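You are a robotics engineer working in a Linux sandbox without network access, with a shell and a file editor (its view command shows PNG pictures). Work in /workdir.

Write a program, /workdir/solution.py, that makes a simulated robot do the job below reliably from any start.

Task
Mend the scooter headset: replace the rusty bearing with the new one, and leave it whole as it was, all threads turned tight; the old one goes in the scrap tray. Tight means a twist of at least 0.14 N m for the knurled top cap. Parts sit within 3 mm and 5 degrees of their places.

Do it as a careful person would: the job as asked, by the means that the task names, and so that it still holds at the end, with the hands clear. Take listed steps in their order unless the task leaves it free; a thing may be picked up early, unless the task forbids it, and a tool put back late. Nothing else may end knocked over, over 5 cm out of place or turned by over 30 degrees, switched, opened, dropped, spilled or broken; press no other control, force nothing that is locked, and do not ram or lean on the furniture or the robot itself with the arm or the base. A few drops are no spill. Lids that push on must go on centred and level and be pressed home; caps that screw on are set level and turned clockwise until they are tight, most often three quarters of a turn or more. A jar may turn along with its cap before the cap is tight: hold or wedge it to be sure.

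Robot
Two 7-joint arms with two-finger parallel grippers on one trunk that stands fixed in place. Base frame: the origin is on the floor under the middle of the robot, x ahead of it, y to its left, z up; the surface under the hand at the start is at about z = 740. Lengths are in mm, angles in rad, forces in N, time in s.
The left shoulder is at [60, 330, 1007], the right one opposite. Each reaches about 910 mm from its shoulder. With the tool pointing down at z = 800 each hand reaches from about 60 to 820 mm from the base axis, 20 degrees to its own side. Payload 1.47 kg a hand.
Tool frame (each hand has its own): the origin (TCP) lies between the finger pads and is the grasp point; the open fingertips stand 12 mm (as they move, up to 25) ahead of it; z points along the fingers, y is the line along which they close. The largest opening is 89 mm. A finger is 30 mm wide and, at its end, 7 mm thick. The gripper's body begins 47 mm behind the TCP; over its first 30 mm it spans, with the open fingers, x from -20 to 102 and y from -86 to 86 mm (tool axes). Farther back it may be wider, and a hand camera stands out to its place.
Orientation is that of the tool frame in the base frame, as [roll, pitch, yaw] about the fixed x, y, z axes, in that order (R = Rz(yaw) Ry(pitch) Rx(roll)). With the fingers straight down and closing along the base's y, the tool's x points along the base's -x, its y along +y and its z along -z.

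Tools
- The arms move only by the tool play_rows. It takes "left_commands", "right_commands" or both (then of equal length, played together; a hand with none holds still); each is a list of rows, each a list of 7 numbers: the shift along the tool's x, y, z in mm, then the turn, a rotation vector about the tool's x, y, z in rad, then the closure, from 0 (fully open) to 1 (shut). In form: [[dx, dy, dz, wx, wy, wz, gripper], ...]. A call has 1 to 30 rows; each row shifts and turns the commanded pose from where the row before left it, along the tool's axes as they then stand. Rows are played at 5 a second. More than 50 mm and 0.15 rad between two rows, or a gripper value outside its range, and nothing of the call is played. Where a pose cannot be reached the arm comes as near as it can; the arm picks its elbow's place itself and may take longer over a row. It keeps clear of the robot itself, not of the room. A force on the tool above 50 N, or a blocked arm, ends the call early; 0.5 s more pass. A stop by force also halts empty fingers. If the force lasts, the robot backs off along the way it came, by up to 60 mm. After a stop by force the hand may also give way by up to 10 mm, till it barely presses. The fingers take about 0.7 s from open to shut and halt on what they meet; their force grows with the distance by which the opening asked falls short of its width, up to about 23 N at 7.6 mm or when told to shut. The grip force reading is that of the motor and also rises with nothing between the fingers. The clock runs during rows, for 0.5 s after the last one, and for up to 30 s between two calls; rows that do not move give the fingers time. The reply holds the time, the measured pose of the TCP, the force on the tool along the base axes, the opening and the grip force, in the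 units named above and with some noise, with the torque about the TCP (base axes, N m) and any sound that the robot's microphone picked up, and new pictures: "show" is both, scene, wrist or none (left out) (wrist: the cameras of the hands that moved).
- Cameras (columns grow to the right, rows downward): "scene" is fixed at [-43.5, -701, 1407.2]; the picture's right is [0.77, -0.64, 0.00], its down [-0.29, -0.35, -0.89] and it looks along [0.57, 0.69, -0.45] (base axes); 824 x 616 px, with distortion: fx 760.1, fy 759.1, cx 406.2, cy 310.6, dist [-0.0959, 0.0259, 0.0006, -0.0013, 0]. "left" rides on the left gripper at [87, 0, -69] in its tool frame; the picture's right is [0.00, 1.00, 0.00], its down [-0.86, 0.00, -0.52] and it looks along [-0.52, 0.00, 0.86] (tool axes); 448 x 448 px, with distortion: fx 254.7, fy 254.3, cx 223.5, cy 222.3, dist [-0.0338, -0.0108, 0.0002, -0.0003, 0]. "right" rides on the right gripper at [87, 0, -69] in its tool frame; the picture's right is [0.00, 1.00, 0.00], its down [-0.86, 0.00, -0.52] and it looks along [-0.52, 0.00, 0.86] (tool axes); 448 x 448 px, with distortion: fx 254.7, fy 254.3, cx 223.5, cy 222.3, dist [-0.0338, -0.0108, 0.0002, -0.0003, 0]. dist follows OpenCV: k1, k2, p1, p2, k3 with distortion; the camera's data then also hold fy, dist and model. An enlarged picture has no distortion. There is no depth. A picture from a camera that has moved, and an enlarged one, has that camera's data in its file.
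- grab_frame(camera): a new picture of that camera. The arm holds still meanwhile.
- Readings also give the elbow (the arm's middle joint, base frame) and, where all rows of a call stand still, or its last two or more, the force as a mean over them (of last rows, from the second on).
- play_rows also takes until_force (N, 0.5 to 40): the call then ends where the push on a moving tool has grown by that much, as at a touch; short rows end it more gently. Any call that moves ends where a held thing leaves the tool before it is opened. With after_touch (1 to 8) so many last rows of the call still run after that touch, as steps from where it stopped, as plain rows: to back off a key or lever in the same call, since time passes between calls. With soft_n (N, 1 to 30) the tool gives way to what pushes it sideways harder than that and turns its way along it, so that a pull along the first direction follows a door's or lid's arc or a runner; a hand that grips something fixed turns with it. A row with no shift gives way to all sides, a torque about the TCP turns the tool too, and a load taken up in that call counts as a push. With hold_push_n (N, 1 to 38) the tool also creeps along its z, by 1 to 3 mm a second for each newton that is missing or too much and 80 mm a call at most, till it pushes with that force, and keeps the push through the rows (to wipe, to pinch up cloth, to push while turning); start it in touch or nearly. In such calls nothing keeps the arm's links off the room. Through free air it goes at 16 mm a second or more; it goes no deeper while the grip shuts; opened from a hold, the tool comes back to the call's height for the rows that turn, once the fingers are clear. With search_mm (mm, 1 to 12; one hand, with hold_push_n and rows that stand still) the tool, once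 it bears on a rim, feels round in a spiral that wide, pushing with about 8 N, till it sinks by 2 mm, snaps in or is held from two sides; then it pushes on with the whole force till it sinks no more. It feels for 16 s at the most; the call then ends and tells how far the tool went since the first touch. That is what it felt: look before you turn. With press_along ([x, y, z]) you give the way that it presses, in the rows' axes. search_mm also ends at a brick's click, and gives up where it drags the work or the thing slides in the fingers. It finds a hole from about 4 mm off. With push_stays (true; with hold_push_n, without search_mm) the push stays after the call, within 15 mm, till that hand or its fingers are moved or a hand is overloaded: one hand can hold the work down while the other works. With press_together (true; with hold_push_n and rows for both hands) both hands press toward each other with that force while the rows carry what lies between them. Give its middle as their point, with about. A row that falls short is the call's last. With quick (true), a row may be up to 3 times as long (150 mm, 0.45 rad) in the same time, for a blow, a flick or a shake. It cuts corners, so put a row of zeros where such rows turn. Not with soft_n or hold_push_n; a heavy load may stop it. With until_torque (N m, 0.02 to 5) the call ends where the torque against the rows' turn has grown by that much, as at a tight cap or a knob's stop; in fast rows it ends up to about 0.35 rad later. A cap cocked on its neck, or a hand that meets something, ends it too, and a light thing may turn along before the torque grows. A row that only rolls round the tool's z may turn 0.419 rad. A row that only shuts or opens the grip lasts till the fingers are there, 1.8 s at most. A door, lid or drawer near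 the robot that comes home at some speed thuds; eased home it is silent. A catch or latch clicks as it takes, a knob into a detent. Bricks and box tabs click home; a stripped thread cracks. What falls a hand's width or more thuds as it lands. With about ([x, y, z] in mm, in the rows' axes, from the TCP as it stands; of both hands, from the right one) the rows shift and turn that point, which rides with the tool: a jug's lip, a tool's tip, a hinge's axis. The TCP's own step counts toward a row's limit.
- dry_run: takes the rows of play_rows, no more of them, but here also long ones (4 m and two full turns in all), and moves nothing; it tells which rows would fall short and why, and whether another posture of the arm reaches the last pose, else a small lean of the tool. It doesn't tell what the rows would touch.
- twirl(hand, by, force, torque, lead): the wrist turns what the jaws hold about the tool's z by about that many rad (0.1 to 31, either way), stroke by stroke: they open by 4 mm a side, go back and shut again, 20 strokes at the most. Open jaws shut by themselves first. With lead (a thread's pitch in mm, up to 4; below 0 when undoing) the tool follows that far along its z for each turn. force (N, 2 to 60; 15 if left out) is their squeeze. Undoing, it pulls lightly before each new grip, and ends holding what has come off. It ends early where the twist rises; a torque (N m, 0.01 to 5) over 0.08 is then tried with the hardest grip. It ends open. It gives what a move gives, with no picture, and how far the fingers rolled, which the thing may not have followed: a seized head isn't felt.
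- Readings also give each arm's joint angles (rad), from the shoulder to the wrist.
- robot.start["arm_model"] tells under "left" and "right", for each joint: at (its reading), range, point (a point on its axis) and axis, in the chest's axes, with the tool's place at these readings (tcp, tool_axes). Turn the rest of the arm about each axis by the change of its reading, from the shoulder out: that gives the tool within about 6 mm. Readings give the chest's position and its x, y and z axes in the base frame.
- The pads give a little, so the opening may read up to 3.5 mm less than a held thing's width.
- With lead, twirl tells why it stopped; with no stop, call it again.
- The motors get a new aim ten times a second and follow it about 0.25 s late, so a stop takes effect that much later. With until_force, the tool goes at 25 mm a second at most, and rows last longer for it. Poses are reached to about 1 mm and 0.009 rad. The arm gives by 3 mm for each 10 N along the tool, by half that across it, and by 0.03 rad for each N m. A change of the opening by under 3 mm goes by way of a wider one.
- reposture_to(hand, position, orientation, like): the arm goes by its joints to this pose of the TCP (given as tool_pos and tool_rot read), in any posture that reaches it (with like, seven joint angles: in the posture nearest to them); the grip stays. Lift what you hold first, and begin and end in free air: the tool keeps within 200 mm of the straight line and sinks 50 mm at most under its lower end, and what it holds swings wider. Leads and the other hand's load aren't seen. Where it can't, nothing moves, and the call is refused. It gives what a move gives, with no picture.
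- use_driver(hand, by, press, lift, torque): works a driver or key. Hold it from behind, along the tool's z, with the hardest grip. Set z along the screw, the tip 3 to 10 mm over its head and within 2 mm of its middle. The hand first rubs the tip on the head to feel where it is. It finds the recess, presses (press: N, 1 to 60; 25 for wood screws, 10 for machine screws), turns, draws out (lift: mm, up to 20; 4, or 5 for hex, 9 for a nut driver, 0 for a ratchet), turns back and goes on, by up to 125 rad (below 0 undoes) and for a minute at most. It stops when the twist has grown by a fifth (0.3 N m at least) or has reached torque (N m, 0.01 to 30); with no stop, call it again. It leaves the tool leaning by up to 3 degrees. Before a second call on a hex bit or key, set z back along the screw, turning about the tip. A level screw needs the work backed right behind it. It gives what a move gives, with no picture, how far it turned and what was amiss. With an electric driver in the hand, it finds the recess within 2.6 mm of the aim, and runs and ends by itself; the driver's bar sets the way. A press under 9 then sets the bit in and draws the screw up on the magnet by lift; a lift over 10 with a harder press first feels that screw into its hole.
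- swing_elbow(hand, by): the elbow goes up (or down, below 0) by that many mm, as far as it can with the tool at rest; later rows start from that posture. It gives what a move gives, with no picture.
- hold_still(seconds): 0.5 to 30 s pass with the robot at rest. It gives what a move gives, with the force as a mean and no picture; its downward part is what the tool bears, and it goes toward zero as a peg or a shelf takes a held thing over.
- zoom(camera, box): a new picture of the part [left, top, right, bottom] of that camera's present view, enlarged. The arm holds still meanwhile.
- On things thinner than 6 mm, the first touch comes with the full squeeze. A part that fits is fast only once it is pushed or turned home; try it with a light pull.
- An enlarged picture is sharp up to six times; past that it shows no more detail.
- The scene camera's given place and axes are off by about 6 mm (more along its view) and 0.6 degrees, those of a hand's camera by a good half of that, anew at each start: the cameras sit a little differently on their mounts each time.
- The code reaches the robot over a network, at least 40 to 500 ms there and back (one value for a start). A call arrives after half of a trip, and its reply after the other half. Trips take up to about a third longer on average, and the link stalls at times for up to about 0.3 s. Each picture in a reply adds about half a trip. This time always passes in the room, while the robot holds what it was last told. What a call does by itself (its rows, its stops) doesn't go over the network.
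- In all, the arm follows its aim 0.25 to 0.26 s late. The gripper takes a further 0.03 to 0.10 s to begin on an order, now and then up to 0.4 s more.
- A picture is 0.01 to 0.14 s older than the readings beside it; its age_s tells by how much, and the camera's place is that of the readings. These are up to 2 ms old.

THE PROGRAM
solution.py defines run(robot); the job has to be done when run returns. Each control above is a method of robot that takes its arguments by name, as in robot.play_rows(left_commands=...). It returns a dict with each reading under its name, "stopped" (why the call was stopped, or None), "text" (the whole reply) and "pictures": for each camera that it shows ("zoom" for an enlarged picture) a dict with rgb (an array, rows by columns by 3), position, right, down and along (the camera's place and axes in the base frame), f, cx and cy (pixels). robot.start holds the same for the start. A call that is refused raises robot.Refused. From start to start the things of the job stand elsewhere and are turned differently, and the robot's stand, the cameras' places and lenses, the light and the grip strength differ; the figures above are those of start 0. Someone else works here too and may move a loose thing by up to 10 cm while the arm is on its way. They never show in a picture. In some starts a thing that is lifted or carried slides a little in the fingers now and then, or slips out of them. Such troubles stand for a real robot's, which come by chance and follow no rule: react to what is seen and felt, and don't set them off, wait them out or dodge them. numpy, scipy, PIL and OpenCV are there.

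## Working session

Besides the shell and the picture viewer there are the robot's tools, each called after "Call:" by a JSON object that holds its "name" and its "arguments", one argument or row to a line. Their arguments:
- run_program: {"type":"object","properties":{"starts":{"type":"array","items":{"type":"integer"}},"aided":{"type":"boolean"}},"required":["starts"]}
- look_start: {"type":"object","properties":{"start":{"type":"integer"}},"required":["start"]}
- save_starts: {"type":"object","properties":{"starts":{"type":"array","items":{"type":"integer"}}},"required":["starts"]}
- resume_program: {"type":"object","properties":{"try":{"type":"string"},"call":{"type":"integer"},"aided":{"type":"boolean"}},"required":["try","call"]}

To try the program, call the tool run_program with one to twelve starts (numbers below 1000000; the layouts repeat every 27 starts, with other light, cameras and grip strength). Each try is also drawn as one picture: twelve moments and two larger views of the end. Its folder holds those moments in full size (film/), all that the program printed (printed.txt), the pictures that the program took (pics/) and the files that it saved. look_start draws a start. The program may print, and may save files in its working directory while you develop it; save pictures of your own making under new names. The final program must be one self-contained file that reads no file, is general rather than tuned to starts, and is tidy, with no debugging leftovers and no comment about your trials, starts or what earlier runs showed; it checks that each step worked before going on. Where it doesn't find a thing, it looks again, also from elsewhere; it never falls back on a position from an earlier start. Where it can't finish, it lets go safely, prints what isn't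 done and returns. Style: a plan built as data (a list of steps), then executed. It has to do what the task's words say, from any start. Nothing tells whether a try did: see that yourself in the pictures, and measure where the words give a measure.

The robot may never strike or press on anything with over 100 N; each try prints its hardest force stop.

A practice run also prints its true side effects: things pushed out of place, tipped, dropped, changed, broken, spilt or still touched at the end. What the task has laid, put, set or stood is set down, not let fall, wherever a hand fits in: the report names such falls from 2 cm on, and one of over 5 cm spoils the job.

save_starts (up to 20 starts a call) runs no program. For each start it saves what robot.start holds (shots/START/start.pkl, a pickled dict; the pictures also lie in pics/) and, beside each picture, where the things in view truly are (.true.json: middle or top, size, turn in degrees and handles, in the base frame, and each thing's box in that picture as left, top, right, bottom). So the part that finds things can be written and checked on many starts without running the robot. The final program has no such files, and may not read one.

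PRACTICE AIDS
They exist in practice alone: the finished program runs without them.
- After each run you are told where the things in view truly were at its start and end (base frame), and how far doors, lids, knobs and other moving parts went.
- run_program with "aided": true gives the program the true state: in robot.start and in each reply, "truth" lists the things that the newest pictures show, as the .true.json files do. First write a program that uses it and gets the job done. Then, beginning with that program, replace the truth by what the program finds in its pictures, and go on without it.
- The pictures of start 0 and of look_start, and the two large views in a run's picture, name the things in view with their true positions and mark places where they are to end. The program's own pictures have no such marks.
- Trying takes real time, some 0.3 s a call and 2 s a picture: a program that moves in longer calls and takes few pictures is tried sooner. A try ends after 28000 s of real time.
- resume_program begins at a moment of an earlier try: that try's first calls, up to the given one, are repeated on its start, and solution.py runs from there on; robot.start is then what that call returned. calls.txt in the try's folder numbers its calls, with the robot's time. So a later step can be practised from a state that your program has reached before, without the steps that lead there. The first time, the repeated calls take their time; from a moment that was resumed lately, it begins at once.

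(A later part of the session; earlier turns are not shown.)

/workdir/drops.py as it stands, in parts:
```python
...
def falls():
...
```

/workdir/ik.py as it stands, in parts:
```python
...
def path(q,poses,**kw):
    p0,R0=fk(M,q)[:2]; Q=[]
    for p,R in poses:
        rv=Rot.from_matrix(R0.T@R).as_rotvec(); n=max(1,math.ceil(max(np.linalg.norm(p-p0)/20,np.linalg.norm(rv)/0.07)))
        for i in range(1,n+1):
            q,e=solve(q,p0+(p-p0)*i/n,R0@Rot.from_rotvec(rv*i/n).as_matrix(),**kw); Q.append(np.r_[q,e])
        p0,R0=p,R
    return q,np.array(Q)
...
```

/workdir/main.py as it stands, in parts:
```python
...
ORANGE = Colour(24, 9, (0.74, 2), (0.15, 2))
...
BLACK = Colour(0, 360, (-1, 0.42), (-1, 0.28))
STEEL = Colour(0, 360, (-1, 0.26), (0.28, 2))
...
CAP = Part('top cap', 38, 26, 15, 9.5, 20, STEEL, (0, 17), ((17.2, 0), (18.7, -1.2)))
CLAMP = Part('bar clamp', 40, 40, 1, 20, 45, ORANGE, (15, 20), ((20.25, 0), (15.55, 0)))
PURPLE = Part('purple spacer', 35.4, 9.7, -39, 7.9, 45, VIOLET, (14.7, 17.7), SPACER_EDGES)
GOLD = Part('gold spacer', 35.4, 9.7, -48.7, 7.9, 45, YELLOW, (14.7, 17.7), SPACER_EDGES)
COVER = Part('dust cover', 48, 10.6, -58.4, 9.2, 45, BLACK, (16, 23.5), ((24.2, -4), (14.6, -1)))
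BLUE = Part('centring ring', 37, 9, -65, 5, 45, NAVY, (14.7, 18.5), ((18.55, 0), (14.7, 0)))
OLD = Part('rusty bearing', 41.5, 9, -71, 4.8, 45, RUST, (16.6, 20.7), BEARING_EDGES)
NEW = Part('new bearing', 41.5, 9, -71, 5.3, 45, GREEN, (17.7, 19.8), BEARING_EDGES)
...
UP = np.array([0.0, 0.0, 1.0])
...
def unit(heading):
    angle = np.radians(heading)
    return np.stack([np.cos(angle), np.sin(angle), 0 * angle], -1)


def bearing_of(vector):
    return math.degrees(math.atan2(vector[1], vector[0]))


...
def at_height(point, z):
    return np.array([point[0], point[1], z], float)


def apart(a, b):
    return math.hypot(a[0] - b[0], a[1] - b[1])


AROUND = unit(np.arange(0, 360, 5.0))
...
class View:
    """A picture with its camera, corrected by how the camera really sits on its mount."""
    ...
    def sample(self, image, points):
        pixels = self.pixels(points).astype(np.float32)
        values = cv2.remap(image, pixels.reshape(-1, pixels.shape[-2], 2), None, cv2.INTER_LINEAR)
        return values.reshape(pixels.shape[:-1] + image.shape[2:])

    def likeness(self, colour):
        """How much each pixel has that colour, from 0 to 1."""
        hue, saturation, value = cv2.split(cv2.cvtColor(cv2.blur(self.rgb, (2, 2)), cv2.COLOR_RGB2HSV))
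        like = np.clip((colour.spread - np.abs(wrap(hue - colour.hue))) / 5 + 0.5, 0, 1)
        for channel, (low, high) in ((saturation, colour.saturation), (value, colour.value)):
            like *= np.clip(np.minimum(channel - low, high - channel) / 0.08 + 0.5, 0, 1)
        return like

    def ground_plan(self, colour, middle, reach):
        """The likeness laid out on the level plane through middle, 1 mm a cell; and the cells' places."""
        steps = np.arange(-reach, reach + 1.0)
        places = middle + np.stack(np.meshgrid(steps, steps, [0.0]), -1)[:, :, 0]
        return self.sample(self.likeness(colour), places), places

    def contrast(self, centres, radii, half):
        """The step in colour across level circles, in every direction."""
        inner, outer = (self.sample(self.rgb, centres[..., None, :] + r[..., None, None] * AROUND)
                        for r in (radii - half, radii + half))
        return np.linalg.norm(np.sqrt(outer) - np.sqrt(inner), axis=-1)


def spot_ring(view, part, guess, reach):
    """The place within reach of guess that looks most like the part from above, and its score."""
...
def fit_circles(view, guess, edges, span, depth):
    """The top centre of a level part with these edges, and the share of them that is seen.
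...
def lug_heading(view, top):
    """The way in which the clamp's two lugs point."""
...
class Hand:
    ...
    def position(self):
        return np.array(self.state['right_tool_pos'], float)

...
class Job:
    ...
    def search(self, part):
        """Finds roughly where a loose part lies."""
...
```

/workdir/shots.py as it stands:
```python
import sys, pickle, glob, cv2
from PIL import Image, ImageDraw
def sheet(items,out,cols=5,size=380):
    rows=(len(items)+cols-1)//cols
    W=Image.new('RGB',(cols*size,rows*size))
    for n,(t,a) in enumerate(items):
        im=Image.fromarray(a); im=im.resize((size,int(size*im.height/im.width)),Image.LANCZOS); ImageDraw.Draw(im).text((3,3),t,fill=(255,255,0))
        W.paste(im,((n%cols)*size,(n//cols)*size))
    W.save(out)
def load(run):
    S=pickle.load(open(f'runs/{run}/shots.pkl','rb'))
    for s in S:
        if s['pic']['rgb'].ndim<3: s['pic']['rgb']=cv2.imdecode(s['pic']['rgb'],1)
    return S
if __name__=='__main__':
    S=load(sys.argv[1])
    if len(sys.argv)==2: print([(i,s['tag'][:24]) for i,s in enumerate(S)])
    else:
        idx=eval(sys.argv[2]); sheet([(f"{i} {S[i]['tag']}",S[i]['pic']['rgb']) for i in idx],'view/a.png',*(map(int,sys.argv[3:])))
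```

View /workdir/runs/017_start24/film.png

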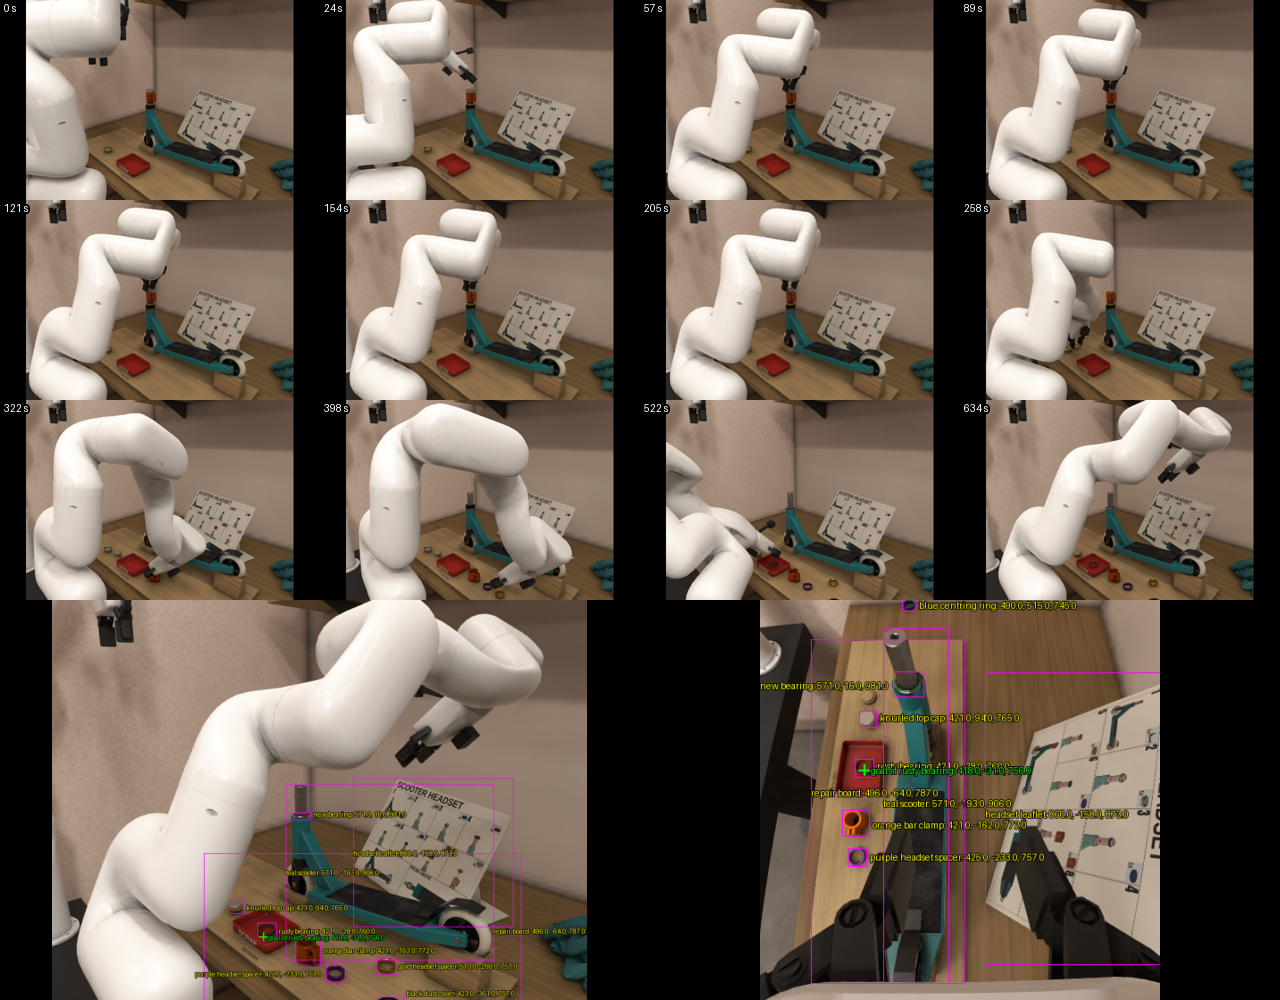

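```bash
cd /workdir
for d in runs/015_*; do grep -m1 lug_heading $d/log.txt | tr -d '\n'; done; echo
python3 - <<'EOF'
import re,glob,numpy as np
Q=[]
for f in glob.glob('/workdir/runs/015_*/log.txt'):
    for l in open(f):
        m=re.search(r' q(\[[^]]*\])',l)
        if m and int(l.split()[0])>3: Q.append(eval(m.group(1)))
Q=np.array(Q); print(np.percentile(Q,[0,1,50,99,100],axis=0).round(2))
import pickle
s=pickle.load(open('/workdir/shots/0/start.pkl','rb')); m=s['arm_model']['right']
print(m if len(str(m))<1800 else str(m)[:1800])
EOF
python3 - <<'EOF'
import pickle,sys,numpy as np,cv2
sys.path.insert(0,'/workdir')
from main import *
from shots import sheet, load
F=pickle.load(open('/workdir/falls.pkl','rb'))
it=[]
for run,key,h in (('start22','bar',792),('start7','bar',775),('start14','bar',775),('start10','bar',805),('start22','dust',763),('start2','top',766)):
    f=[f for f in F if f['run']==run and f['key']==key][0]; v=View(f['close']['pic'],f['close']['mount']); c=np.array(f['truth']['centre']); c[2]=h
    st=np.arange(-40,40.01,0.125); P=c+np.stack(np.meshgrid(st,-st,[0.]),-1)[:,:,0]
    im=(v.sample(v.rgb,P)**0.7*255).astype(np.uint8).copy()
    for k in range(0,641,80): im[k,::4]=255; im[::4,k]=255
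    it.append((run+key,im))
sheet(it,'/workdir/view/a.png',3,641)
EOF
```

```text
      lug_heading -89.8      lug_heading -89.8      lug_heading -90.4      lug_heading -88.9      lug_heading -89.9      lug_heading -90.4      lug_heading -89.5      lug_heading -89.5      lug_heading -90.4      lug_heading -90.0      lug_heading -90.0      lug_heading -89.1
[[-1.38 -1.37 -1.96  0.9  -1.98 -1.13 -2.99]
 [-0.3  -0.6  -0.99  1.   -0.79 -0.18 -2.8 ]
 [ 0.35  0.19  0.13  1.67  0.74  1.15 -1.4 ]
 [ 1.04  0.91  0.88  2.74  1.88  1.49  1.64]
 [ 1.5   1.05  2.55  2.88  2.02  1.66  2.58]]
{'at': [0.61488, -0.14992, 0.02618, 1.50727, 0.00401, 1.78408, -2.50001], 'range': [[-3.05433, 3.05433], [-2.02458, 2.05949], [-3.05433, 3.05433], [-0.05236, 3.15905], [-3.05433, 3.05433], [-1.65806, 3.10669], [-3.05433, 3.05433]], 'point': [[60.0, -330.0, 0.0], [60.0, -330.0, 0.0], [24.2, -355.2, 289.7], [65.8, -324.2, 297.6], [320.7, -133.5, 445.8], [320.7, -133.5, 445.8], [381.6, -88.0, 348.8]], 'axis': [[0.0, 0.0, 1.0], [-0.5768, 0.8169, 0.0], [-0.122, -0.0862, 0.9888], [-0.5978, 0.8017, -0.0039], [0.783, 0.5849, 0.2118], [-0.5984, 0.8012, -0.0001], [0.0001, 0.0, -1.0]], 'slides': [False, False, False, False, False, False, False], 'tcp': [381.6, -88.0, 199.0], 'tool_axes': [[-1.0, 0.0, -0.0001], [0.0, 1.0, 0.0], [0.0001, 0.0, -1.0]]}
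```

View /workdir/view/a.png

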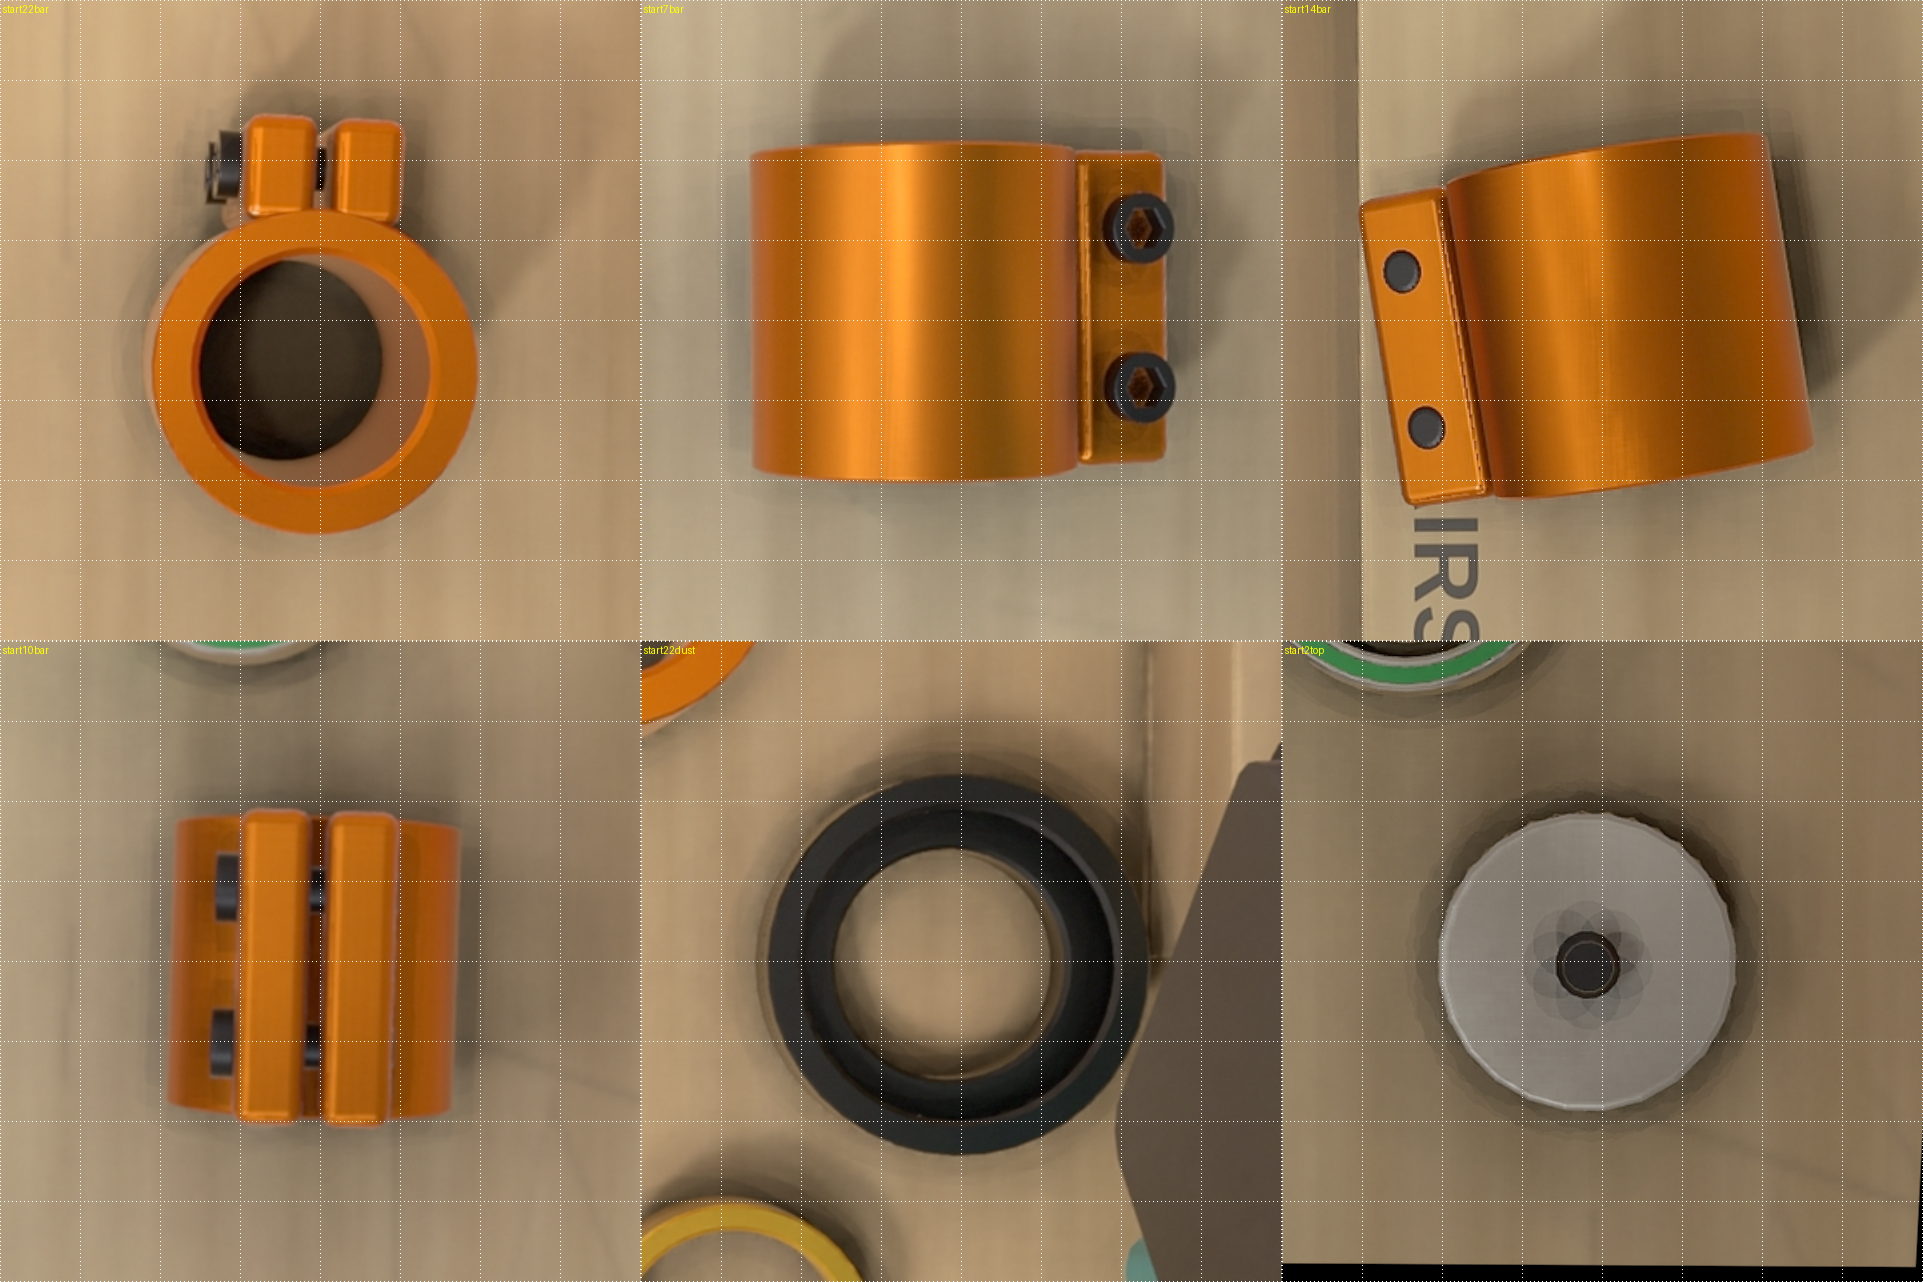

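```bash
cd /workdir; cat > p3.py <<'EOF'
from main import *
from scipy.optimize import minimize
Rest = namedtuple('Rest', 'middle axis lugs')
BRIGHT_ORANGE = ORANGE._replace(spread=13, saturation=(0.66, 2))


def attitude(heading, tilt, spin=0):
    """The axes of a part that is spun about its own axis, then tilted toward heading."""
    return Rotation.from_euler('ZYZ', [heading, tilt, spin], degrees=True).as_matrix()


def climb(score, start, steps):
    """The values near start that score highest, and that score."""
    answer = minimize(lambda values: -score(*values), start, method='Nelder-Mead',
                      options=dict(initial_simplex=np.vstack([start, start + np.diag(steps)]), xatol=0.3, fatol=0.01))
    return answer.x, -answer.fun


def disc(radius, y, x=0, z=0):
    return AROUND[::6] @ np.array([[radius, 0, 0], [0, 0, radius], [0, 0, 0]]) + (x, y, z)


def tube(radius, *heights):
    return np.vstack([radius * AROUND[::3] + height * UP for height in heights])


# The clamp in its own frame as convex pieces, each with its shade: 0 unknown, 1 orange, 2 black.
CLAMP_PIECES = [(tube(20.25, -20, 20), 1), (tube(15, 20), 0), (tube(15, -20), 0),
                (np.array([(x, y, z) for x in (19, 32) for y in (-9.7, 9.7) for z in (-20, 20)]), 1),
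                *[(np.vstack([disc(4.3, -10, 26, z), disc(4.3, -14, 26, z)]), 2) for z in (-10, 10)],
                *[(disc(2.4, 10, 26, z), 2) for z in (-10, 10)]]


def fit_clamp(view, guess, ground):
    """How the clamp rests on the ground near guess, by its outline and its bolts; and the score."""
    orange, black = view.likeness(BRIGHT_ORANGE), view.likeness(BLACK._replace(saturation=(-1, 0.6)))
    scale = np.linalg.norm(guess - view.position) / view.focal[0] / 0.6
    orange, black = (cv2.resize(image, None, fx=scale, fy=scale, interpolation=cv2.INTER_AREA) for image in (orange, black))
    gains = 2 * orange - 1, 3 * (black - orange)
    points = np.vstack([piece for piece, _ in CLAMP_PIECES])
    ends = np.cumsum([len(piece) for piece, _ in CLAMP_PIECES])[:-1]
    # where each piece counts as lying, for the order in which they hide each other
    anchors = np.array([(0, 0, 0), (0, 0, 20), (0, 0, -20), (26, 0, 0)] + [(26, y, 0) for y in (-12, -12, 10, 10)])

    def pose(x, y, heading, tilt, spin):
        axes = attitude(heading, tilt, spin)
        return np.array([x, y, ground - (points @ axes[2]).min()]), axes

    def draw(*values):
        middle, axes = pose(*values)
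        eye = (view.position - middle) @ axes
        pixels = np.split((view.pixels(middle + points @ axes.T) * scale * 8).astype(np.int32), ends)
        canvas = np.zeros(orange.shape, np.uint8)
        for i in np.argsort(np.linalg.norm(anchors - eye, axis=1))[::-1]:
            cv2.fillConvexPoly(canvas, cv2.convexHull(pixels[i]), CLAMP_PIECES[i][1], shift=3)
        return canvas

    def score(*values):
        canvas = draw(*values)
        return (gains[0][canvas == 1].sum() + gains[1][canvas == 2].sum()) / max(orange.sum(), 1500)

    def centred(heading, tilt, spin):
        x, y = guess[:2] - 5 * attitude(heading, tilt, spin)[:2, 0]
        return x, y, heading, tilt, spin

    level = [centred(heading, tilt, 0) for tilt in (0, 180) for heading in range(0, 360, 15)]
    lying = [centred(heading, 90, spin) for heading in range(0, 360, 15) for spin in range(-160, 180, 45)]
    fits = []
    for group, count in ((level, 6), (lying, 14)):
        for x, y, heading, tilt, spin in sorted(group, key=lambda values: -score(*values))[:count]:
            free = np.array([x, y, heading, spin], float)
            (x, y, heading, spin), value = climb(lambda x, y, h, s: score(x, y, h, tilt, s), free, (3, 3, 8, 15))
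            fits.append((value, x, y, heading, tilt, spin))
    fits.sort(reverse=True)
    value, *values = fits[0]
    middle, axes = pose(*values)
    other = [f[0] for f in fits if pose(*f[1:])[1][:, 2] @ axes[:, 2] < 0.7]
    return Rest(middle, axes[:, 2], axes[:, 0]), value, other[0] if other else 0


def orange_middle(view, guess):
    plan, places = view.ground_plan(BRIGHT_ORANGE, guess, 55)
    return places[plan > 0.5].mean(0) if (plan > 0.5).sum() > 300 else None

if __name__ == '__main__':
    import pickle, time
    F = pickle.load(open('falls.pkl', 'rb'))
    for f in F:
        if f['key'] != 'bar': continue
        for k in ('close', 'wide'):
            v = View(f[k]['pic'], f[k]['mount']); t = f['truth']; c = np.array(t['centre']); t0 = time.time()
            g = orange_middle(v, at_height(c + (4, -5, 0), 777))
            if g is None: print('none'); continue
            r, s, o = fit_clamp(v, g, 752)
            print(f['run'], k, t['tilt'], t['yaw'], 'err', np.round(r.middle + 6 * r.lugs - c, 1), 'axis', np.round(r.axis, 2), 'lugs', round(bearing_of(r.lugs)), round(r.lugs[2], 2), 'score %.2f other %.2f' % (s, o), '%.1fs' % (time.time() - t0))
EOF
python3 p3.py
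```

```text
start2 close 180 85.0 err [-1.4  0.2  0. ] axis [-0. -0. -1.] lugs 85 -0.0 score 0.78 other 0.76 0.3s
start2 wide 180 85.0 err [-1.  -0.1  0. ] axis [ 0. -0. -1.] lugs 87 -0.0 score 0.59 other 0.57 0.6s
start4 close 90 -39.0 err [1.1 0.6 0.5] axis [0.63 0.78 0.  ] lugs -39 -0.41 score 1.04 other 0.94 0.3s
start4 wide 90 -39.0 err [-0.4  0.   7.2] axis [-0.6 -0.8  0. ] lugs -37 -0.63 score 0.90 other 0.88 0.6s
start6 close 90 102.0 err [ 1.2 -0.4  1.6] axis [0.05 1.   0.  ] lugs -3 -0.89 score 0.98 other 0.97 0.2s
start6 wide 90 102.0 err [-0.9  4.  -6.9] axis [ 1.   -0.03  0.  ] lugs 88 -0.18 score 0.89 other 0.86 0.7s
start7 close 90 1.0 err [-0.1  1.6  1. ] axis [-0.  1.  0.] lugs 0 -0.43 score 1.05 other 0.93 0.3s
start7 wide 90 1.0 err [0.5 0.3 1.4] axis [-0.05  1.    0.  ] lugs 3 -0.45 score 0.91 other 0.89 0.6s
start10 close 90 -2.0 err [ 0.8 -0.5  0. ] axis [-0.02 -1.    0.  ] lugs -1 0.96 score 0.90 other 0.87 0.2s
start10 wide 90 -2.0 err [-2.2 -2.   0.1] axis [0.03 1.   0.  ] lugs 178 0.97 score 0.81 other 0.81 0.5s
start12 close 90 26.0 err [ 1.4  0.3 -0.7] axis [-0.45  0.9   0.  ] lugs 26 -0.36 score 0.99 other 0.92 0.2s
start12 wide 90 26.0 err [ 0.6 -2.5  7.2] axis [ 0.47 -0.88  0.  ] lugs 28 -0.63 score 0.85 other 0.83 0.6s
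start14 close 90 -171.0 err [-1.9 -0.   6.4] axis [-0.16  0.99  0.  ] lugs -171 -0.57 score 0.98 other 0.87 0.3s
start14 wide 90 -171.0 err [-1.  -2.2  5.5] axis [-0.11  0.99  0.  ] lugs -174 -0.52 score 0.90 other 0.84 0.6s
start20 close 90 61.0 err [0.1 1.3 0.3] axis [ 0.88 -0.47  0.  ] lugs 62 -0.24 score 0.92 other 0.83 0.3s
start20 wide 90 61.0 err [ 0.1 -1.7  3.4] axis [-0.88  0.47  0.  ] lugs -118 0.39 score 0.79 other 0.78 0.7s
start21 close 90 -7.0 err [-0.7 -1.   0.1] axis [0.12 0.99 0.  ] lugs -7 -0.39 score 1.05 other 0.94 0.2s
start21 wide 90 -7.0 err [-1.7 -2.6  7. ] axis [-0.09 -1.    0.  ] lugs -5 -0.62 score 0.92 other 0.87 0.6s
start22 close 180 87.0 err [-0.2 -0.5  0. ] axis [ 0. -0. -1.] lugs 88 -0.0 score 0.74 other 0.70 0.3s
start22 wide 180 87.0 err [ 0.5 -0.7  0. ] axis [0. 0. 1.] lugs 87 0.0 score 0.60 other 0.60 0.6s
start26 close 90 -173.0 err [-0.2 -1.9  6.6] axis [-0.13  0.99  0.  ] lugs -172 -0.59 score 0.97 other 0.85 0.2s
start26 wide 90 -173.0 err [ 1.1 -3.9  5.5] axis [-0.11  0.99 -0.  ] lugs -174 -0.51 score 0.89 other 0.82 0.6s
```

```bash
cd /workdir; cat > p3.py <<'EOF'
from main import *
from scipy.optimize import minimize
Rest = namedtuple('Rest', 'middle axis lugs')
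BRIGHT_ORANGE = ORANGE._replace(spread=13, saturation=(0.66, 2))


def attitude(heading, tilt, spin=0):
    """The axes of a part that is spun about its own axis, then tilted toward heading."""
    return Rotation.from_euler('ZYZ', [heading, tilt, spin], degrees=True).as_matrix()


def best_rest(score, guess, ways, tries=5):
    """Seeks the (x, y, heading, way) that scores highest, for each way of lying; gives (score, those)."""
    fits = []
    for way in ways:
        starts = [np.array([*guess(heading, way)[:2], heading]) for heading in range(0, 360, 15)]
        for start in sorted(starts, key=lambda values: -score(*values, way))[:tries]:
            simplex = np.vstack([start, start + np.diag([3, 3, 8])])
            answer = minimize(lambda values: -score(*values, way), start, method='Nelder-Mead',
                              options=dict(initial_simplex=simplex, xatol=0.3, fatol=0.01))
            fits.append((-answer.fun, (*answer.x, way)))
    return sorted(fits,reverse=True)


def disc(radius, y, x=0, z=0):
    return AROUND[::6] @ np.array([[radius, 0, 0], [0, 0, radius], [0, 0, 0]]) + (x, y, z)


def tube(radius, *heights):
    return np.vstack([radius * AROUND[::3] + height * UP for height in heights])


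# The clamp in its own frame as convex pieces, each with its shade: 0 unknown, 1 orange, 2 black.
CLAMP_PIECES = [(tube(20.25, -20, 20), 1), (tube(15, 20), 0), (tube(15, -20), 0),
                (np.array([(x, y, z) for x in (19, 32) for y in (-9.7, 9.7) for z in (-20, 20)]), 1),
                *[(np.vstack([disc(4.3, -10, 26, z), disc(4.3, -14, 26, z)]), 2) for z in (-10, 10)],
                *[(disc(2.4, 10, 26, z), 2) for z in (-10, 10)]]

def darkness(view):
    value = view.rgb.max(-1)
    return view.likeness(BLACK._replace(saturation=(-1, 0.62), value=(-1, 0.55 * np.median(value))))

def fit_clamp(view, guess, ground):
    """How the clamp rests on the ground near guess, by its outline and its bolts; and the score."""
    orange, black = view.likeness(BRIGHT_ORANGE), darkness(view)
    scale = np.linalg.norm(guess - view.position) / view.focal[0] / 0.5
    orange, black = (cv2.resize(image, None, fx=scale, fy=scale, interpolation=cv2.INTER_AREA) for image in (orange, black))
    gains = 2 * orange - 1, 4 * (black - 0.3)
    points = np.vstack([piece for piece, _ in CLAMP_PIECES])
    ends = np.cumsum([len(piece) for piece, _ in CLAMP_PIECES])[:-1]
    anchors = np.array([(0, 0, 0), (0, 0, 20), (0, 0, -20), (26, 0, 0)] + [(26, y, 0) for y in (-12, -12, 10, 10)])

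    def score(x, y, heading, way):
        middle, axes = np.array([x, y, ground + way[2]]), attitude(heading, *way[:2])
        pixels = np.split((view.pixels(middle + points @ axes.T) * scale * 8).astype(np.int32), ends)
        canvas = np.zeros(orange.shape, np.uint8)
        for i in np.argsort(np.linalg.norm(anchors - (view.position - middle) @ axes, axis=1))[::-1]:
            cv2.fillConvexPoly(canvas, cv2.convexHull(pixels[i]), CLAMP_PIECES[i][1], shift=3)
        return (gains[0][canvas == 1].sum() + gains[1][canvas == 2].sum()) / max(orange.sum(), 2500)
    fits = best_rest(score, lambda h, way: guess - 5 * attitude(h, *way[:2])[:, 0], ((0, 0, 20), (180, 0, 20), (90, 70, 20), (90, -70, 20), (90, 0, 32), (90, 180, 20)), 4)
    value, (x, y, h, way) = fits[0]
    axes = attitude(h, *way[:2])
    other = [f[0] for f in fits if attitude(f[1][2], *f[1][3][:2])[:, 2] @ axes[:, 2] < 0.7]
    return Rest(np.array([x, y, ground + way[2]]), axes[:, 2], axes[:, 0]), value, other[0] if other else 0


def orange_middle(view, guess):
    plan, places = view.ground_plan(BRIGHT_ORANGE, guess, 55)
    return places[plan > 0.5].mean(0) if (plan > 0.5).sum() > 300 else None


def fit_cap(view, guess, ground, span=14):
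    """How the cap rests near guess, by the edges of its head."""
    root = cv2.GaussianBlur(np.sqrt(view.rgb), (0, 0), 0.3 * view.focal[0] / np.linalg.norm(guess - view.position))
    dark = darkness(view)
    steps = np.arange(-span, span + 0.1, 1.0)
    grid = np.stack(np.meshgrid(steps, steps, [0.0]), -1).reshape(-1, 1, 3)
    fits = []
    for tilt, height, headings in ((0, 19, [0]), (180, 7, [0]), (41, 17.7, range(0, 360, 10)), (90, 19, range(0, 360, 10))):
        middles = view.position + (guess - view.position) * (ground + height - view.position[2]) / (guess - view.position)[2] + grid
        for heading in headings:
            axes = attitude(heading, tilt)
            around, sight = AROUND[::2] @ axes.T, view.position - guess
            near = math.copysign(7, sight @ axes[:, 2]) * axes[:, 2]
            score = 0
            for centre, ways in ((near, around), (-near, around[around @ sight > 0])):
                if not len(ways): continue
                edge = centre + 18.6 * ways
                across = np.cross(np.cross(axes[:, 2], ways), sight)
                across *= 0.7 / np.linalg.norm(across, axis=1, keepdims=True)
                step = np.linalg.norm(view.sample(root, middles + edge + across) - view.sample(root, middles + edge - across), axis=-1)
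                score = score + (np.minimum(step, 0.08) / 0.08 - 0.35).sum(-1) / len(around)
            i = np.argmax(score)
            fits.append((round(float(score[i]), 2), tilt, heading, middles[i, 0]))
    fits.sort(key=lambda f: -f[0])
    return fits

if __name__ == '__main__':
    import pickle, time
    F = pickle.load(open('falls.pkl', 'rb'))
    for f in F:
        v = View(f['close']['pic'], f['close']['mount']); t = f['truth']
        if t is None: continue
        c = np.array(t['centre']); t0 = time.time()
        if f['key'] == 'bar':
            g = orange_middle(v, at_height(c + (4, -5, 0), 777))
            r, s, o = fit_clamp(v, g, 752)
            print(f['run'], t['tilt'], t['yaw'], 'err', np.round(r.middle + 6 * r.lugs - c, 1), 'axis', np.round(r.axis, 2), 'lugs', round(bearing_of(r.lugs)), round(r.lugs[2], 2), 'score %.2f other %.2f' % (s, o), '%.1fs' % (time.time() - t0))
        if f['key'] == 'top' and c[2] > 700:
            g = 752 if c[2] > 760 else 740
            fits = fit_cap(v, at_height(c + (4, -5, 0), g + 18), g)
            best = {}
            for x in fits: best.setdefault(x[1], x[:3])
            print(f['run'], 'cap', t['tilt'], np.round(fits[0][3] - c, 1), list(best.values()), '%.1fs' % (time.time() - t0))
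EOF
python3 p3.py
```

```text
start2 cap 180 [-2.6  0.3 -6. ] [(0.97, 180, 0), (0.86, 0, 0), (0.65, 41, 30), (0.29, 90, 50)] 0.5s
start2 180 85.0 err [-1.4  0.   0. ] axis [-0. -0. -1.] lugs 85 -0.0 score 0.75 other 0.72 0.2s
start4 cap 41 [-4.   3.   5.7] [(0.65, 41, 170), (0.56, 0, 0), (0.48, 180, 0), (0.36, 90, 160)] 0.5s
start4 90 -39.0 err [ 1.3  0.7 -1.1] axis [0.63 0.78 0.  ] lugs -39 -0.34 score 1.01 other 0.94 0.2s
start6 cap 0 [-1.  0.  6.] [(0.94, 0, 0), (0.93, 180, 0), (0.66, 41, 350), (0.26, 90, 150)] 0.5s
start6 90 102.0 err [-1.4 -0.2  0. ] axis [-0.04 -1.    0.  ] lugs -108 -1.0 score 0.97 other 0.97 0.2s
start7 cap 0 [-1.4  1.6 -6. ] [(0.95, 180, 0), (0.94, 0, 0), (0.69, 41, 320), (0.36, 90, 170)] 0.5s
start7 90 1.0 err [ 0.1  1.4 -1.1] axis [-0.  1.  0.] lugs 0 -0.34 score 1.03 other 0.93 0.2s
start10 90 -2.0 err [-0.6 -0.7  0. ] axis [0.03 1.   0.  ] lugs -162 1.0 score 0.97 other 0.82 0.2s
start12 cap 41 [ 3.  -3.   5.7] [(0.8, 41, 300), (0.73, 0, 0), (0.6, 180, 0), (0.3, 90, 130)] 0.5s
start12 90 26.0 err [ 1.2  0.2 -1.1] axis [-0.45  0.89  0.  ] lugs 27 -0.34 score 1.00 other 0.92 0.2s
start14 cap 180 [-1.4  0.7 -6. ] [(0.97, 180, 0), (0.9, 0, 0), (0.69, 41, 320), (0.56, 90, 10)] 0.4s
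start14 90 -171.0 err [-1.9 -0.2 -1.1] axis [-0.15  0.99  0.  ] lugs -171 -0.34 score 0.99 other 0.89 0.2s
start16 cap 41 [-4.  -1.   5.7] [(0.67, 41, 180), (0.57, 0, 0), (0.52, 180, 0), (0.28, 90, 160)] 0.5s
start20 cap 0 [ 0.3  0.6 -6. ] [(0.95, 180, 0), (0.94, 0, 0), (0.65, 41, 0), (0.3, 90, 150)] 0.5s
start20 90 61.0 err [ 0.6  0.9 -1.1] axis [ 0.88 -0.48  0.  ] lugs 61 -0.34 score 0.95 other 0.88 0.2s
start21 cap 0 [-0.8 -0.3 -6. ] [(0.97, 180, 0), (0.95, 0, 0), (0.66, 41, 340), (0.34, 90, 150)] 0.5s
start21 90 -7.0 err [-0.4 -1.1 -1.1] axis [0.12 0.99 0.  ] lugs -7 -0.34 score 1.03 other 0.93 0.2s
start22 cap 0 [-0.  0.  6.] [(0.95, 0, 0), (0.85, 180, 0), (0.66, 41, 90), (0.15, 90, 0)] 0.5s
start22 180 87.0 err [-0.1 -0.6  0. ] axis [-0. -0. -1.] lugs 87 -0.0 score 0.73 other 0.73 0.3s
start26 cap 41 [-2.8 -6.8  5.7] [(0.73, 41, 320), (0.55, 90, 0), (0.51, 180, 0), (0.45, 0, 0)] 0.5s
start26 90 -173.0 err [-0.  -2.  -1.1] axis [-0.14  0.99  0.  ] lugs -172 -0.34 score 0.98 other 0.88 0.2s
```

```bash
cd /workdir; python3 - <<'EOF'
from p3 import *
import pickle,glob
from shots import sheet, load
F=pickle.load(open('falls.pkl','rb'))
def bolt_side(view, top, heading):
    # mean brightness where the bolt heads would be, right and left of the lugs
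    out=[]
    for side in (-1,1):
        P=top+np.array([[a*unit(heading)+side*b*unit(heading+90)-10*UP for a in (23.5,25,27,28.5)] for b in (11.5,12.3,13.1)])
        out.append(view.sample(view.rgb,P).max(-1).mean())
    return np.round(out,2)
it=[]
for f in F:
    if f['key']=='bar' and f['truth']['tilt']==180:
        v=View(f['close']['pic'],f['close']['mount']); c=at_height(f['truth']['centre'],792)
        g,s=spot_ring(v,CLAMP,c,20); top,sh=fit_circles(v,g,CLAMP.edges,2.5,6); h=lug_heading(v,top); print(f['run'],s,sh,h,bolt_side(v,top,h))
        it.append(('d',np.repeat((darkness(v)*255).astype(np.uint8)[...,None],3,2)))
for d in sorted(glob.glob('runs/015_*')):
    for s in load(d[5:]):
        if s['tag'].startswith('locate:bar') and s['truth']:
            v=View(s['pic'],s['mount']); t=[x for x in s['truth'] if 'clamp' in x['name']]
            if not t or t[0].get('tilt',0)>5: continue
            c=at_height(t[0]['centre'],792); g,sc=spot_ring(v,CLAMP,c,20); top,sh=fit_circles(v,g,CLAMP.edges,2.5,6); h=lug_heading(v,top)
            r,a,b=fit_clamp(v,orange_middle(v,at_height(c,777)),752)
            print(d[5:],round(sc,2),round(sh,2),round(h),bolt_side(v,top,h),r.axis.round(1),round(a,2),round(b,2))
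# cover and blue ring: edge contrast by radius, upright and flipped
for f in F:
    if f['key'] in('dust','centring') and f['truth'] and f['truth']['centre'][2]<760:
        p=COVER if f['key']=='dust' else BLUE
        v=View(f['close']['pic'],f['close']['mount']); c=at_height(f['truth']['centre'],752+p.height); g,sc=spot_ring(v,p,c,20); top,sh=fit_circles(v,g,p.edges,2.5,4)
        rr=np.arange(15.5,23.1,0.5) if p is COVER else np.arange(15,19.6,0.5)
        print(f['run'],f['key'],f['truth'].get('tilt',0),round(sc,2),round(sh,2),round(top[2]-c[2],1),(np.median(v.contrast(top,rr,0.5),-1)*1000).astype(int))
EOF
```

```text
start2 0.8554201126098633 0.7986111111111112 84.75 [0.19 0.06]
start22 0.8306143879890442 0.7847222222222222 86.625 [0.28 0.19]
015_start0 0.89 0.93 -90 [0.07 0.29] [0. 0. 1.] 0.85 0.81
015_start11 0.87 0.97 -90 [0.13 0.51] [0. 0. 1.] 0.76 0.71
015_start15 0.88 0.91 -90 [0.1  0.37] [0. 0. 1.] 0.84 0.78
015_start18 0.87 0.95 -89 [0.11 0.48] [0. 0. 1.] 0.81 0.74
015_start19 0.82 0.94 -90 [0.15 0.53] [0. 0. 1.] 0.78 0.73
015_start25 0.85 0.98 -90 [0.08 0.45] [0. 0. 1.] 0.83 0.78
015_start3 0.88 0.92 -90 [0.11 0.41] [0. 0. 1.] 0.84 0.78
015_start5 0.88 0.93 -90 [0.11 0.33] [0. 0. 1.] 0.73 0.71
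015_start5 0.86 0.88 -87 [0.12 0.29] [-0.  0. -1.] 0.72 0.71
start2 dust 0 0.83 0.96 -1.6 [240  48  41  40  40  46  39  33  21  14  12  18  15  16  21  56]
start2 centring 0 0.94 0.9 0.1 [205  34   8   8   6  15 171 305 246  42]
start4 dust 0 0.93 0.75 -1.9 [78 43 29 27 24 21 17 15 19 14 13 12 12  9 14 36]
start4 centring 0 0.98 1.0 -0.0 [228  57   8   7   8  19 141 276 221  59]
start6 dust 0 0.87 0.89 -2.1 [140  27  19  23  22  18  18  14  15  21  18  16  14  12  20  57]
start6 centring 0 0.94 0.86 0.4 [243  50   9   8   7  22 207 345 274  51]
start7 dust 0 0.78 0.92 -2.4 [239  72  38  46  51  41  38  29  18  13  12  12  16  16  16  48]
start7 centring 0 0.98 0.73 0.2 [208  36   6   7   8  21 171 320 232  50]
start10 dust 0 0.92 0.92 -2.3 [73 21 10 11 10  9  8 11 10 10 10 10  9  9  9 29]
start10 centring 0 0.97 0.95 0.1 [297  90   8   6   7  25 219 383 269  53]
start12 dust 0 0.93 0.9 -1.7 [222  53  41  40  48  43  33  23  18  13  12  15  16  16  18  59]
start12 centring 0 0.92 0.97 -0.0 [210  28   6   5   5  13 163 311 262  46]
start14 dust 0 0.95 0.92 -1.9 [133  47  31  25  24  23  18  15  18  13  11  12  12  14  17  43]
start14 centring 0 0.99 0.96 0.2 [272  57   9   6   7  26 277 356 293  50]
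start20 dust 0 0.9 0.84 -1.6 [99 54 33 29 28 22 19 20 19 15 15 12 12 12 26 47]
start20 centring 0 0.98 0.84 0.9 [246  73   8   6   7  21 187 346 247  49]
start21 dust 0 0.79 0.9 -2.1 [214  72  45  48  50  46  42  28  15  12  11  12  15  15  19  47]
start21 centring 0 0.94 0.72 0.4 [212  39   6   6   6  18 165 321 228  52]
start22 dust 180 0.8 0.53 2.8 [ 59  48  39  44  41  46  51 165 256  83  45  13   8  10  16 103]
start22 centring 0 0.9 0.83 0.6 [275  76   8   7   8  21 233 385 277  55]
start26 dust 0 0.9 0.91 -2.8 [212  59  41  42  49  47  39  31  21  15  14  13  16  16  21  50]
start26 centring 0 0.91 0.81 -0.5 [229  58   9   8   8  19 185 333 243  38]
```

```bash
cd /workdir; python3 - <<'EOF'
from p3 import *
import pickle,glob
from shots import sheet, load
F=pickle.load(open('falls.pkl','rb'))
P={'top':CAP,'bar':CLAMP,'purple':PURPLE,'gold':GOLD,'dust':COVER,'centring':BLUE,'rusty':OLD,'new':NEW}
def spots(view, part, guess, reach):
    colour=part.colour
    if part is CAP:
        s=np.median(cv2.cvtColor(view.rgb,cv2.COLOR_RGB2HSV)[...,1]); colour=STEEL._replace(saturation=(-1,0.82*s),value=(0.2,2))
    plan, places = view.ground_plan(colour, guess, reach + 40)
    radius = np.hypot(*np.mgrid[-40:41, -40:41])
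    solid = part in (CAP,CLAMP)
    face = (radius >= (0 if solid else part.band[0])) & (radius <= part.band[1])
    rim = part.width / 2 + (10 if solid else 3)
    outside = (radius > rim) & (radius < rim + 4)
    bore = radius < (0 if solid else part.band[0] - 4)
    kernel = face / face.sum() - outside / outside.sum() - bore / max(bore.sum(), 1)
    score = cv2.filter2D(plan, -1, kernel.astype(np.float32))[40:-40, 40:-40]
    places=places[40:-40,40:-40]
    peaks=np.argwhere((score>=cv2.dilate(score,np.ones((41,41))))&(score>0.05))
    return sorted([(float(score[tuple(p)]),places[tuple(p)]) for p in peaks],key=lambda x:-x[0])
res={}
for f in F:
    t=f['truth']
    if t is None or t['centre'][2]<700: continue
    p=P[f['key']]; v=View(f['wide']['pic'],f['wide']['mount']); c=np.array(t['centre'])
    px=v.pixels(c)
    if px.min()<10 or px.max()>v.rgb.shape[0]-10: continue
    sp=spots(v,p,at_height(c,752+(p.height if p.height<20 else 22)),220)
    good=[s for s,q in sp if apart(q,c)<20]; bad=[s for s,q in sp if apart(q,c)>=20]
    res.setdefault(f['key'],[]).append('%.2f/%.2f%s'%(good[0] if good else 0,bad[0] if bad else 0,'t' if t.get('tilt',0)>3 else ''))
for k,v in res.items(): print(k,' '.join(v))
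for f in F:
    if f['key']=='top' and f['truth']['centre'][2]>700:
        v=View(f['close']['pic'],f['close']['mount']); c=np.array(f['truth']['centre']); print(round(spots(v,CAP,at_height(c,c[2]+10),25)[0][0],2),np.round(np.median(v.contrast(at_height(c,c[2]+(13 if f['truth']['tilt']<90 else 1)),np.array(4.5),2.5)),2),end=' | ')
EOF
```

```text
top 0.94/0.14t 0.83/0.61t 1.00/0.77 1.00/0.70 0.85/0.74t 0.90/0.73t 0.83/0.67t 1.00/0.61 1.00/0.62 1.00/0.75
bar 0.65/0.00t 0.97/0.00t 0.99/0.00t 0.98/0.00t 0.93/0.00t 0.97/0.00t 0.97/0.00t 0.68/0.00t 0.98/0.00t 0.68/0.00t 0.98/0.00t
purple 0.87/0.07 0.88/0.08 0.94/0.08 0.98/0.08 0.94/0.09 0.89/0.08 0.91/0.08 0.94/0.08 0.96/0.08 0.83/0.07 0.87/0.08
gold 1.00/0.09 0.97/0.09 0.99/0.09 0.97/0.09 0.97/0.10t 0.98/0.10 1.00/0.09 0.96/0.09 0.98/0.09 0.95/0.10 0.94/0.09
dust 0.70/0.20 0.79/0.11 0.82/0.16 0.72/0.12 0.77/0.13 0.82/0.15 0.84/0.12 0.79/0.14 0.70/0.16 0.85/0.17t 0.75/0.14
centring 0.94/0.08 0.87/0.08 0.95/0.08 0.92/0.08 0.95/0.09 0.91/0.07 0.95/0.08 0.92/0.08 0.89/0.07 0.90/0.08 0.89/0.08
rusty 0.84/0.13 0.15/0.15t 0.70/0.09t 0.95/0.14 0.90/0.13 0.86/0.22 0.26/0.20t 0.66/0.16t 0.82/0.10 0.09/0.17t
new 0.87/0.09t 0.96/0.09 0.99/0.15 0.96/0.09 1.00/0.09 0.98/0.16t 0.98/0.16 0.97/0.09 0.32/0.09t 0.97/0.08 0.87/0.08
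0.94 0.49 | 0.85 0.02 | 1.0 0.02 | 1.0 0.01 | 0.8 0.01 | 0.92 0.55 | 0.86 0.02 | 1.0 0.03 | 1.0 0.02 | 1.0 0.02 | 0.95 0.02 | 
```

```bash
cd /workdir; sed -n 1,40p ik.py | cut -c1-170
```

```text
import numpy as np, math
from scipy.spatial.transform import Rotation as Rot
from geo import load, fk
M=load(0)['arm_model']['right']
def tool_axes(h, lean): return Rot.from_euler('ZY', [h, -lean], degrees=True).as_matrix() @ np.diag([1.0, -1.0, -1.0])
def pose(g,h,lean):
    R=tool_axes(h,lean); return np.array(g,float)-R@[-15 if lean>30 else 0,0,23],R
def solve(q,p,R,n=8,bias=None,k=0.0):
    q=np.array(q,float)
    for i in range(n):
        t,A,P,X=fk(M,q)
        e=np.r_[(p-t)/1000,Rot.from_matrix(R@A.T).as_rotvec()*0.3]
        J=np.vstack([np.cross(X,t-P).T/1000,X.T*0.3])
        Ji=J.T@np.linalg.inv(J@J.T+1e-5*np.eye(6))
        dq=Ji@e
        if bias is not None: dq+=k*(np.eye(7)-np.linalg.pinv(J)@J)@(np.array(bias)-q)
        q+=dq*min(1,0.3/ (np.abs(dq).max()+1e-9))
        if np.linalg.norm(e)<2e-4 and bias is None: break
    return q,np.linalg.norm(e)
def path(q,poses,**kw):
    p0,R0=fk(M,q)[:2]; Q=[]
    for p,R in poses:
        rv=Rot.from_matrix(R0.T@R).as_rotvec(); n=max(1,math.ceil(max(np.linalg.norm(p-p0)/20,np.linalg.norm(rv)/0.07)))
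        for i in range(1,n+1):
            q,e=solve(q,p0+(p-p0)*i/n,R0@Rot.from_rotvec(rv*i/n).as_matrix(),**kw); Q.append(np.r_[q,e])
        p0,R0=p,R
    return q,np.array(Q)
if __name__=='__main__':
    np.set_printoptions(precision=2,suppress=True,linewidth=150)
    rad=lambda p: math.degrees(math.atan2(p[1]+330,p[0]-60))
    for s,X,Y,v0 in ((3,621,-34,130),(1,521,-34,130),(9,471,16,190)):
        q=load(s)['right_joint angles']; r=rad((X,Y))
        q,_=path(q,[pose((X-110,Y-60,1187),90,45),pose((X,Y,1107),90,45),pose((X,Y,1107),0,45),pose((X,Y,1097),0,12),pose((X,Y,1097),90,12)]); print(s,q)
        for k in range(11):
            q,_=path(q,[pose((X,Y,1062),r-70,12),pose((X,Y,1062),r,12),pose((X,Y,1062),r+70,12)]+[pose((X,Y,1062),r,12)]*(k<10))
        print('  after strokes',q)
        for i in range(6):
            L=12 if i==0 else 45
            if i: q,_=path(q,[pose((X,Y,1090),90,45)]); print('   top',q)
            g=(X-150,Y-v0-58*i); h=min(90,rad(g)+55) if s!=3 else 90
```

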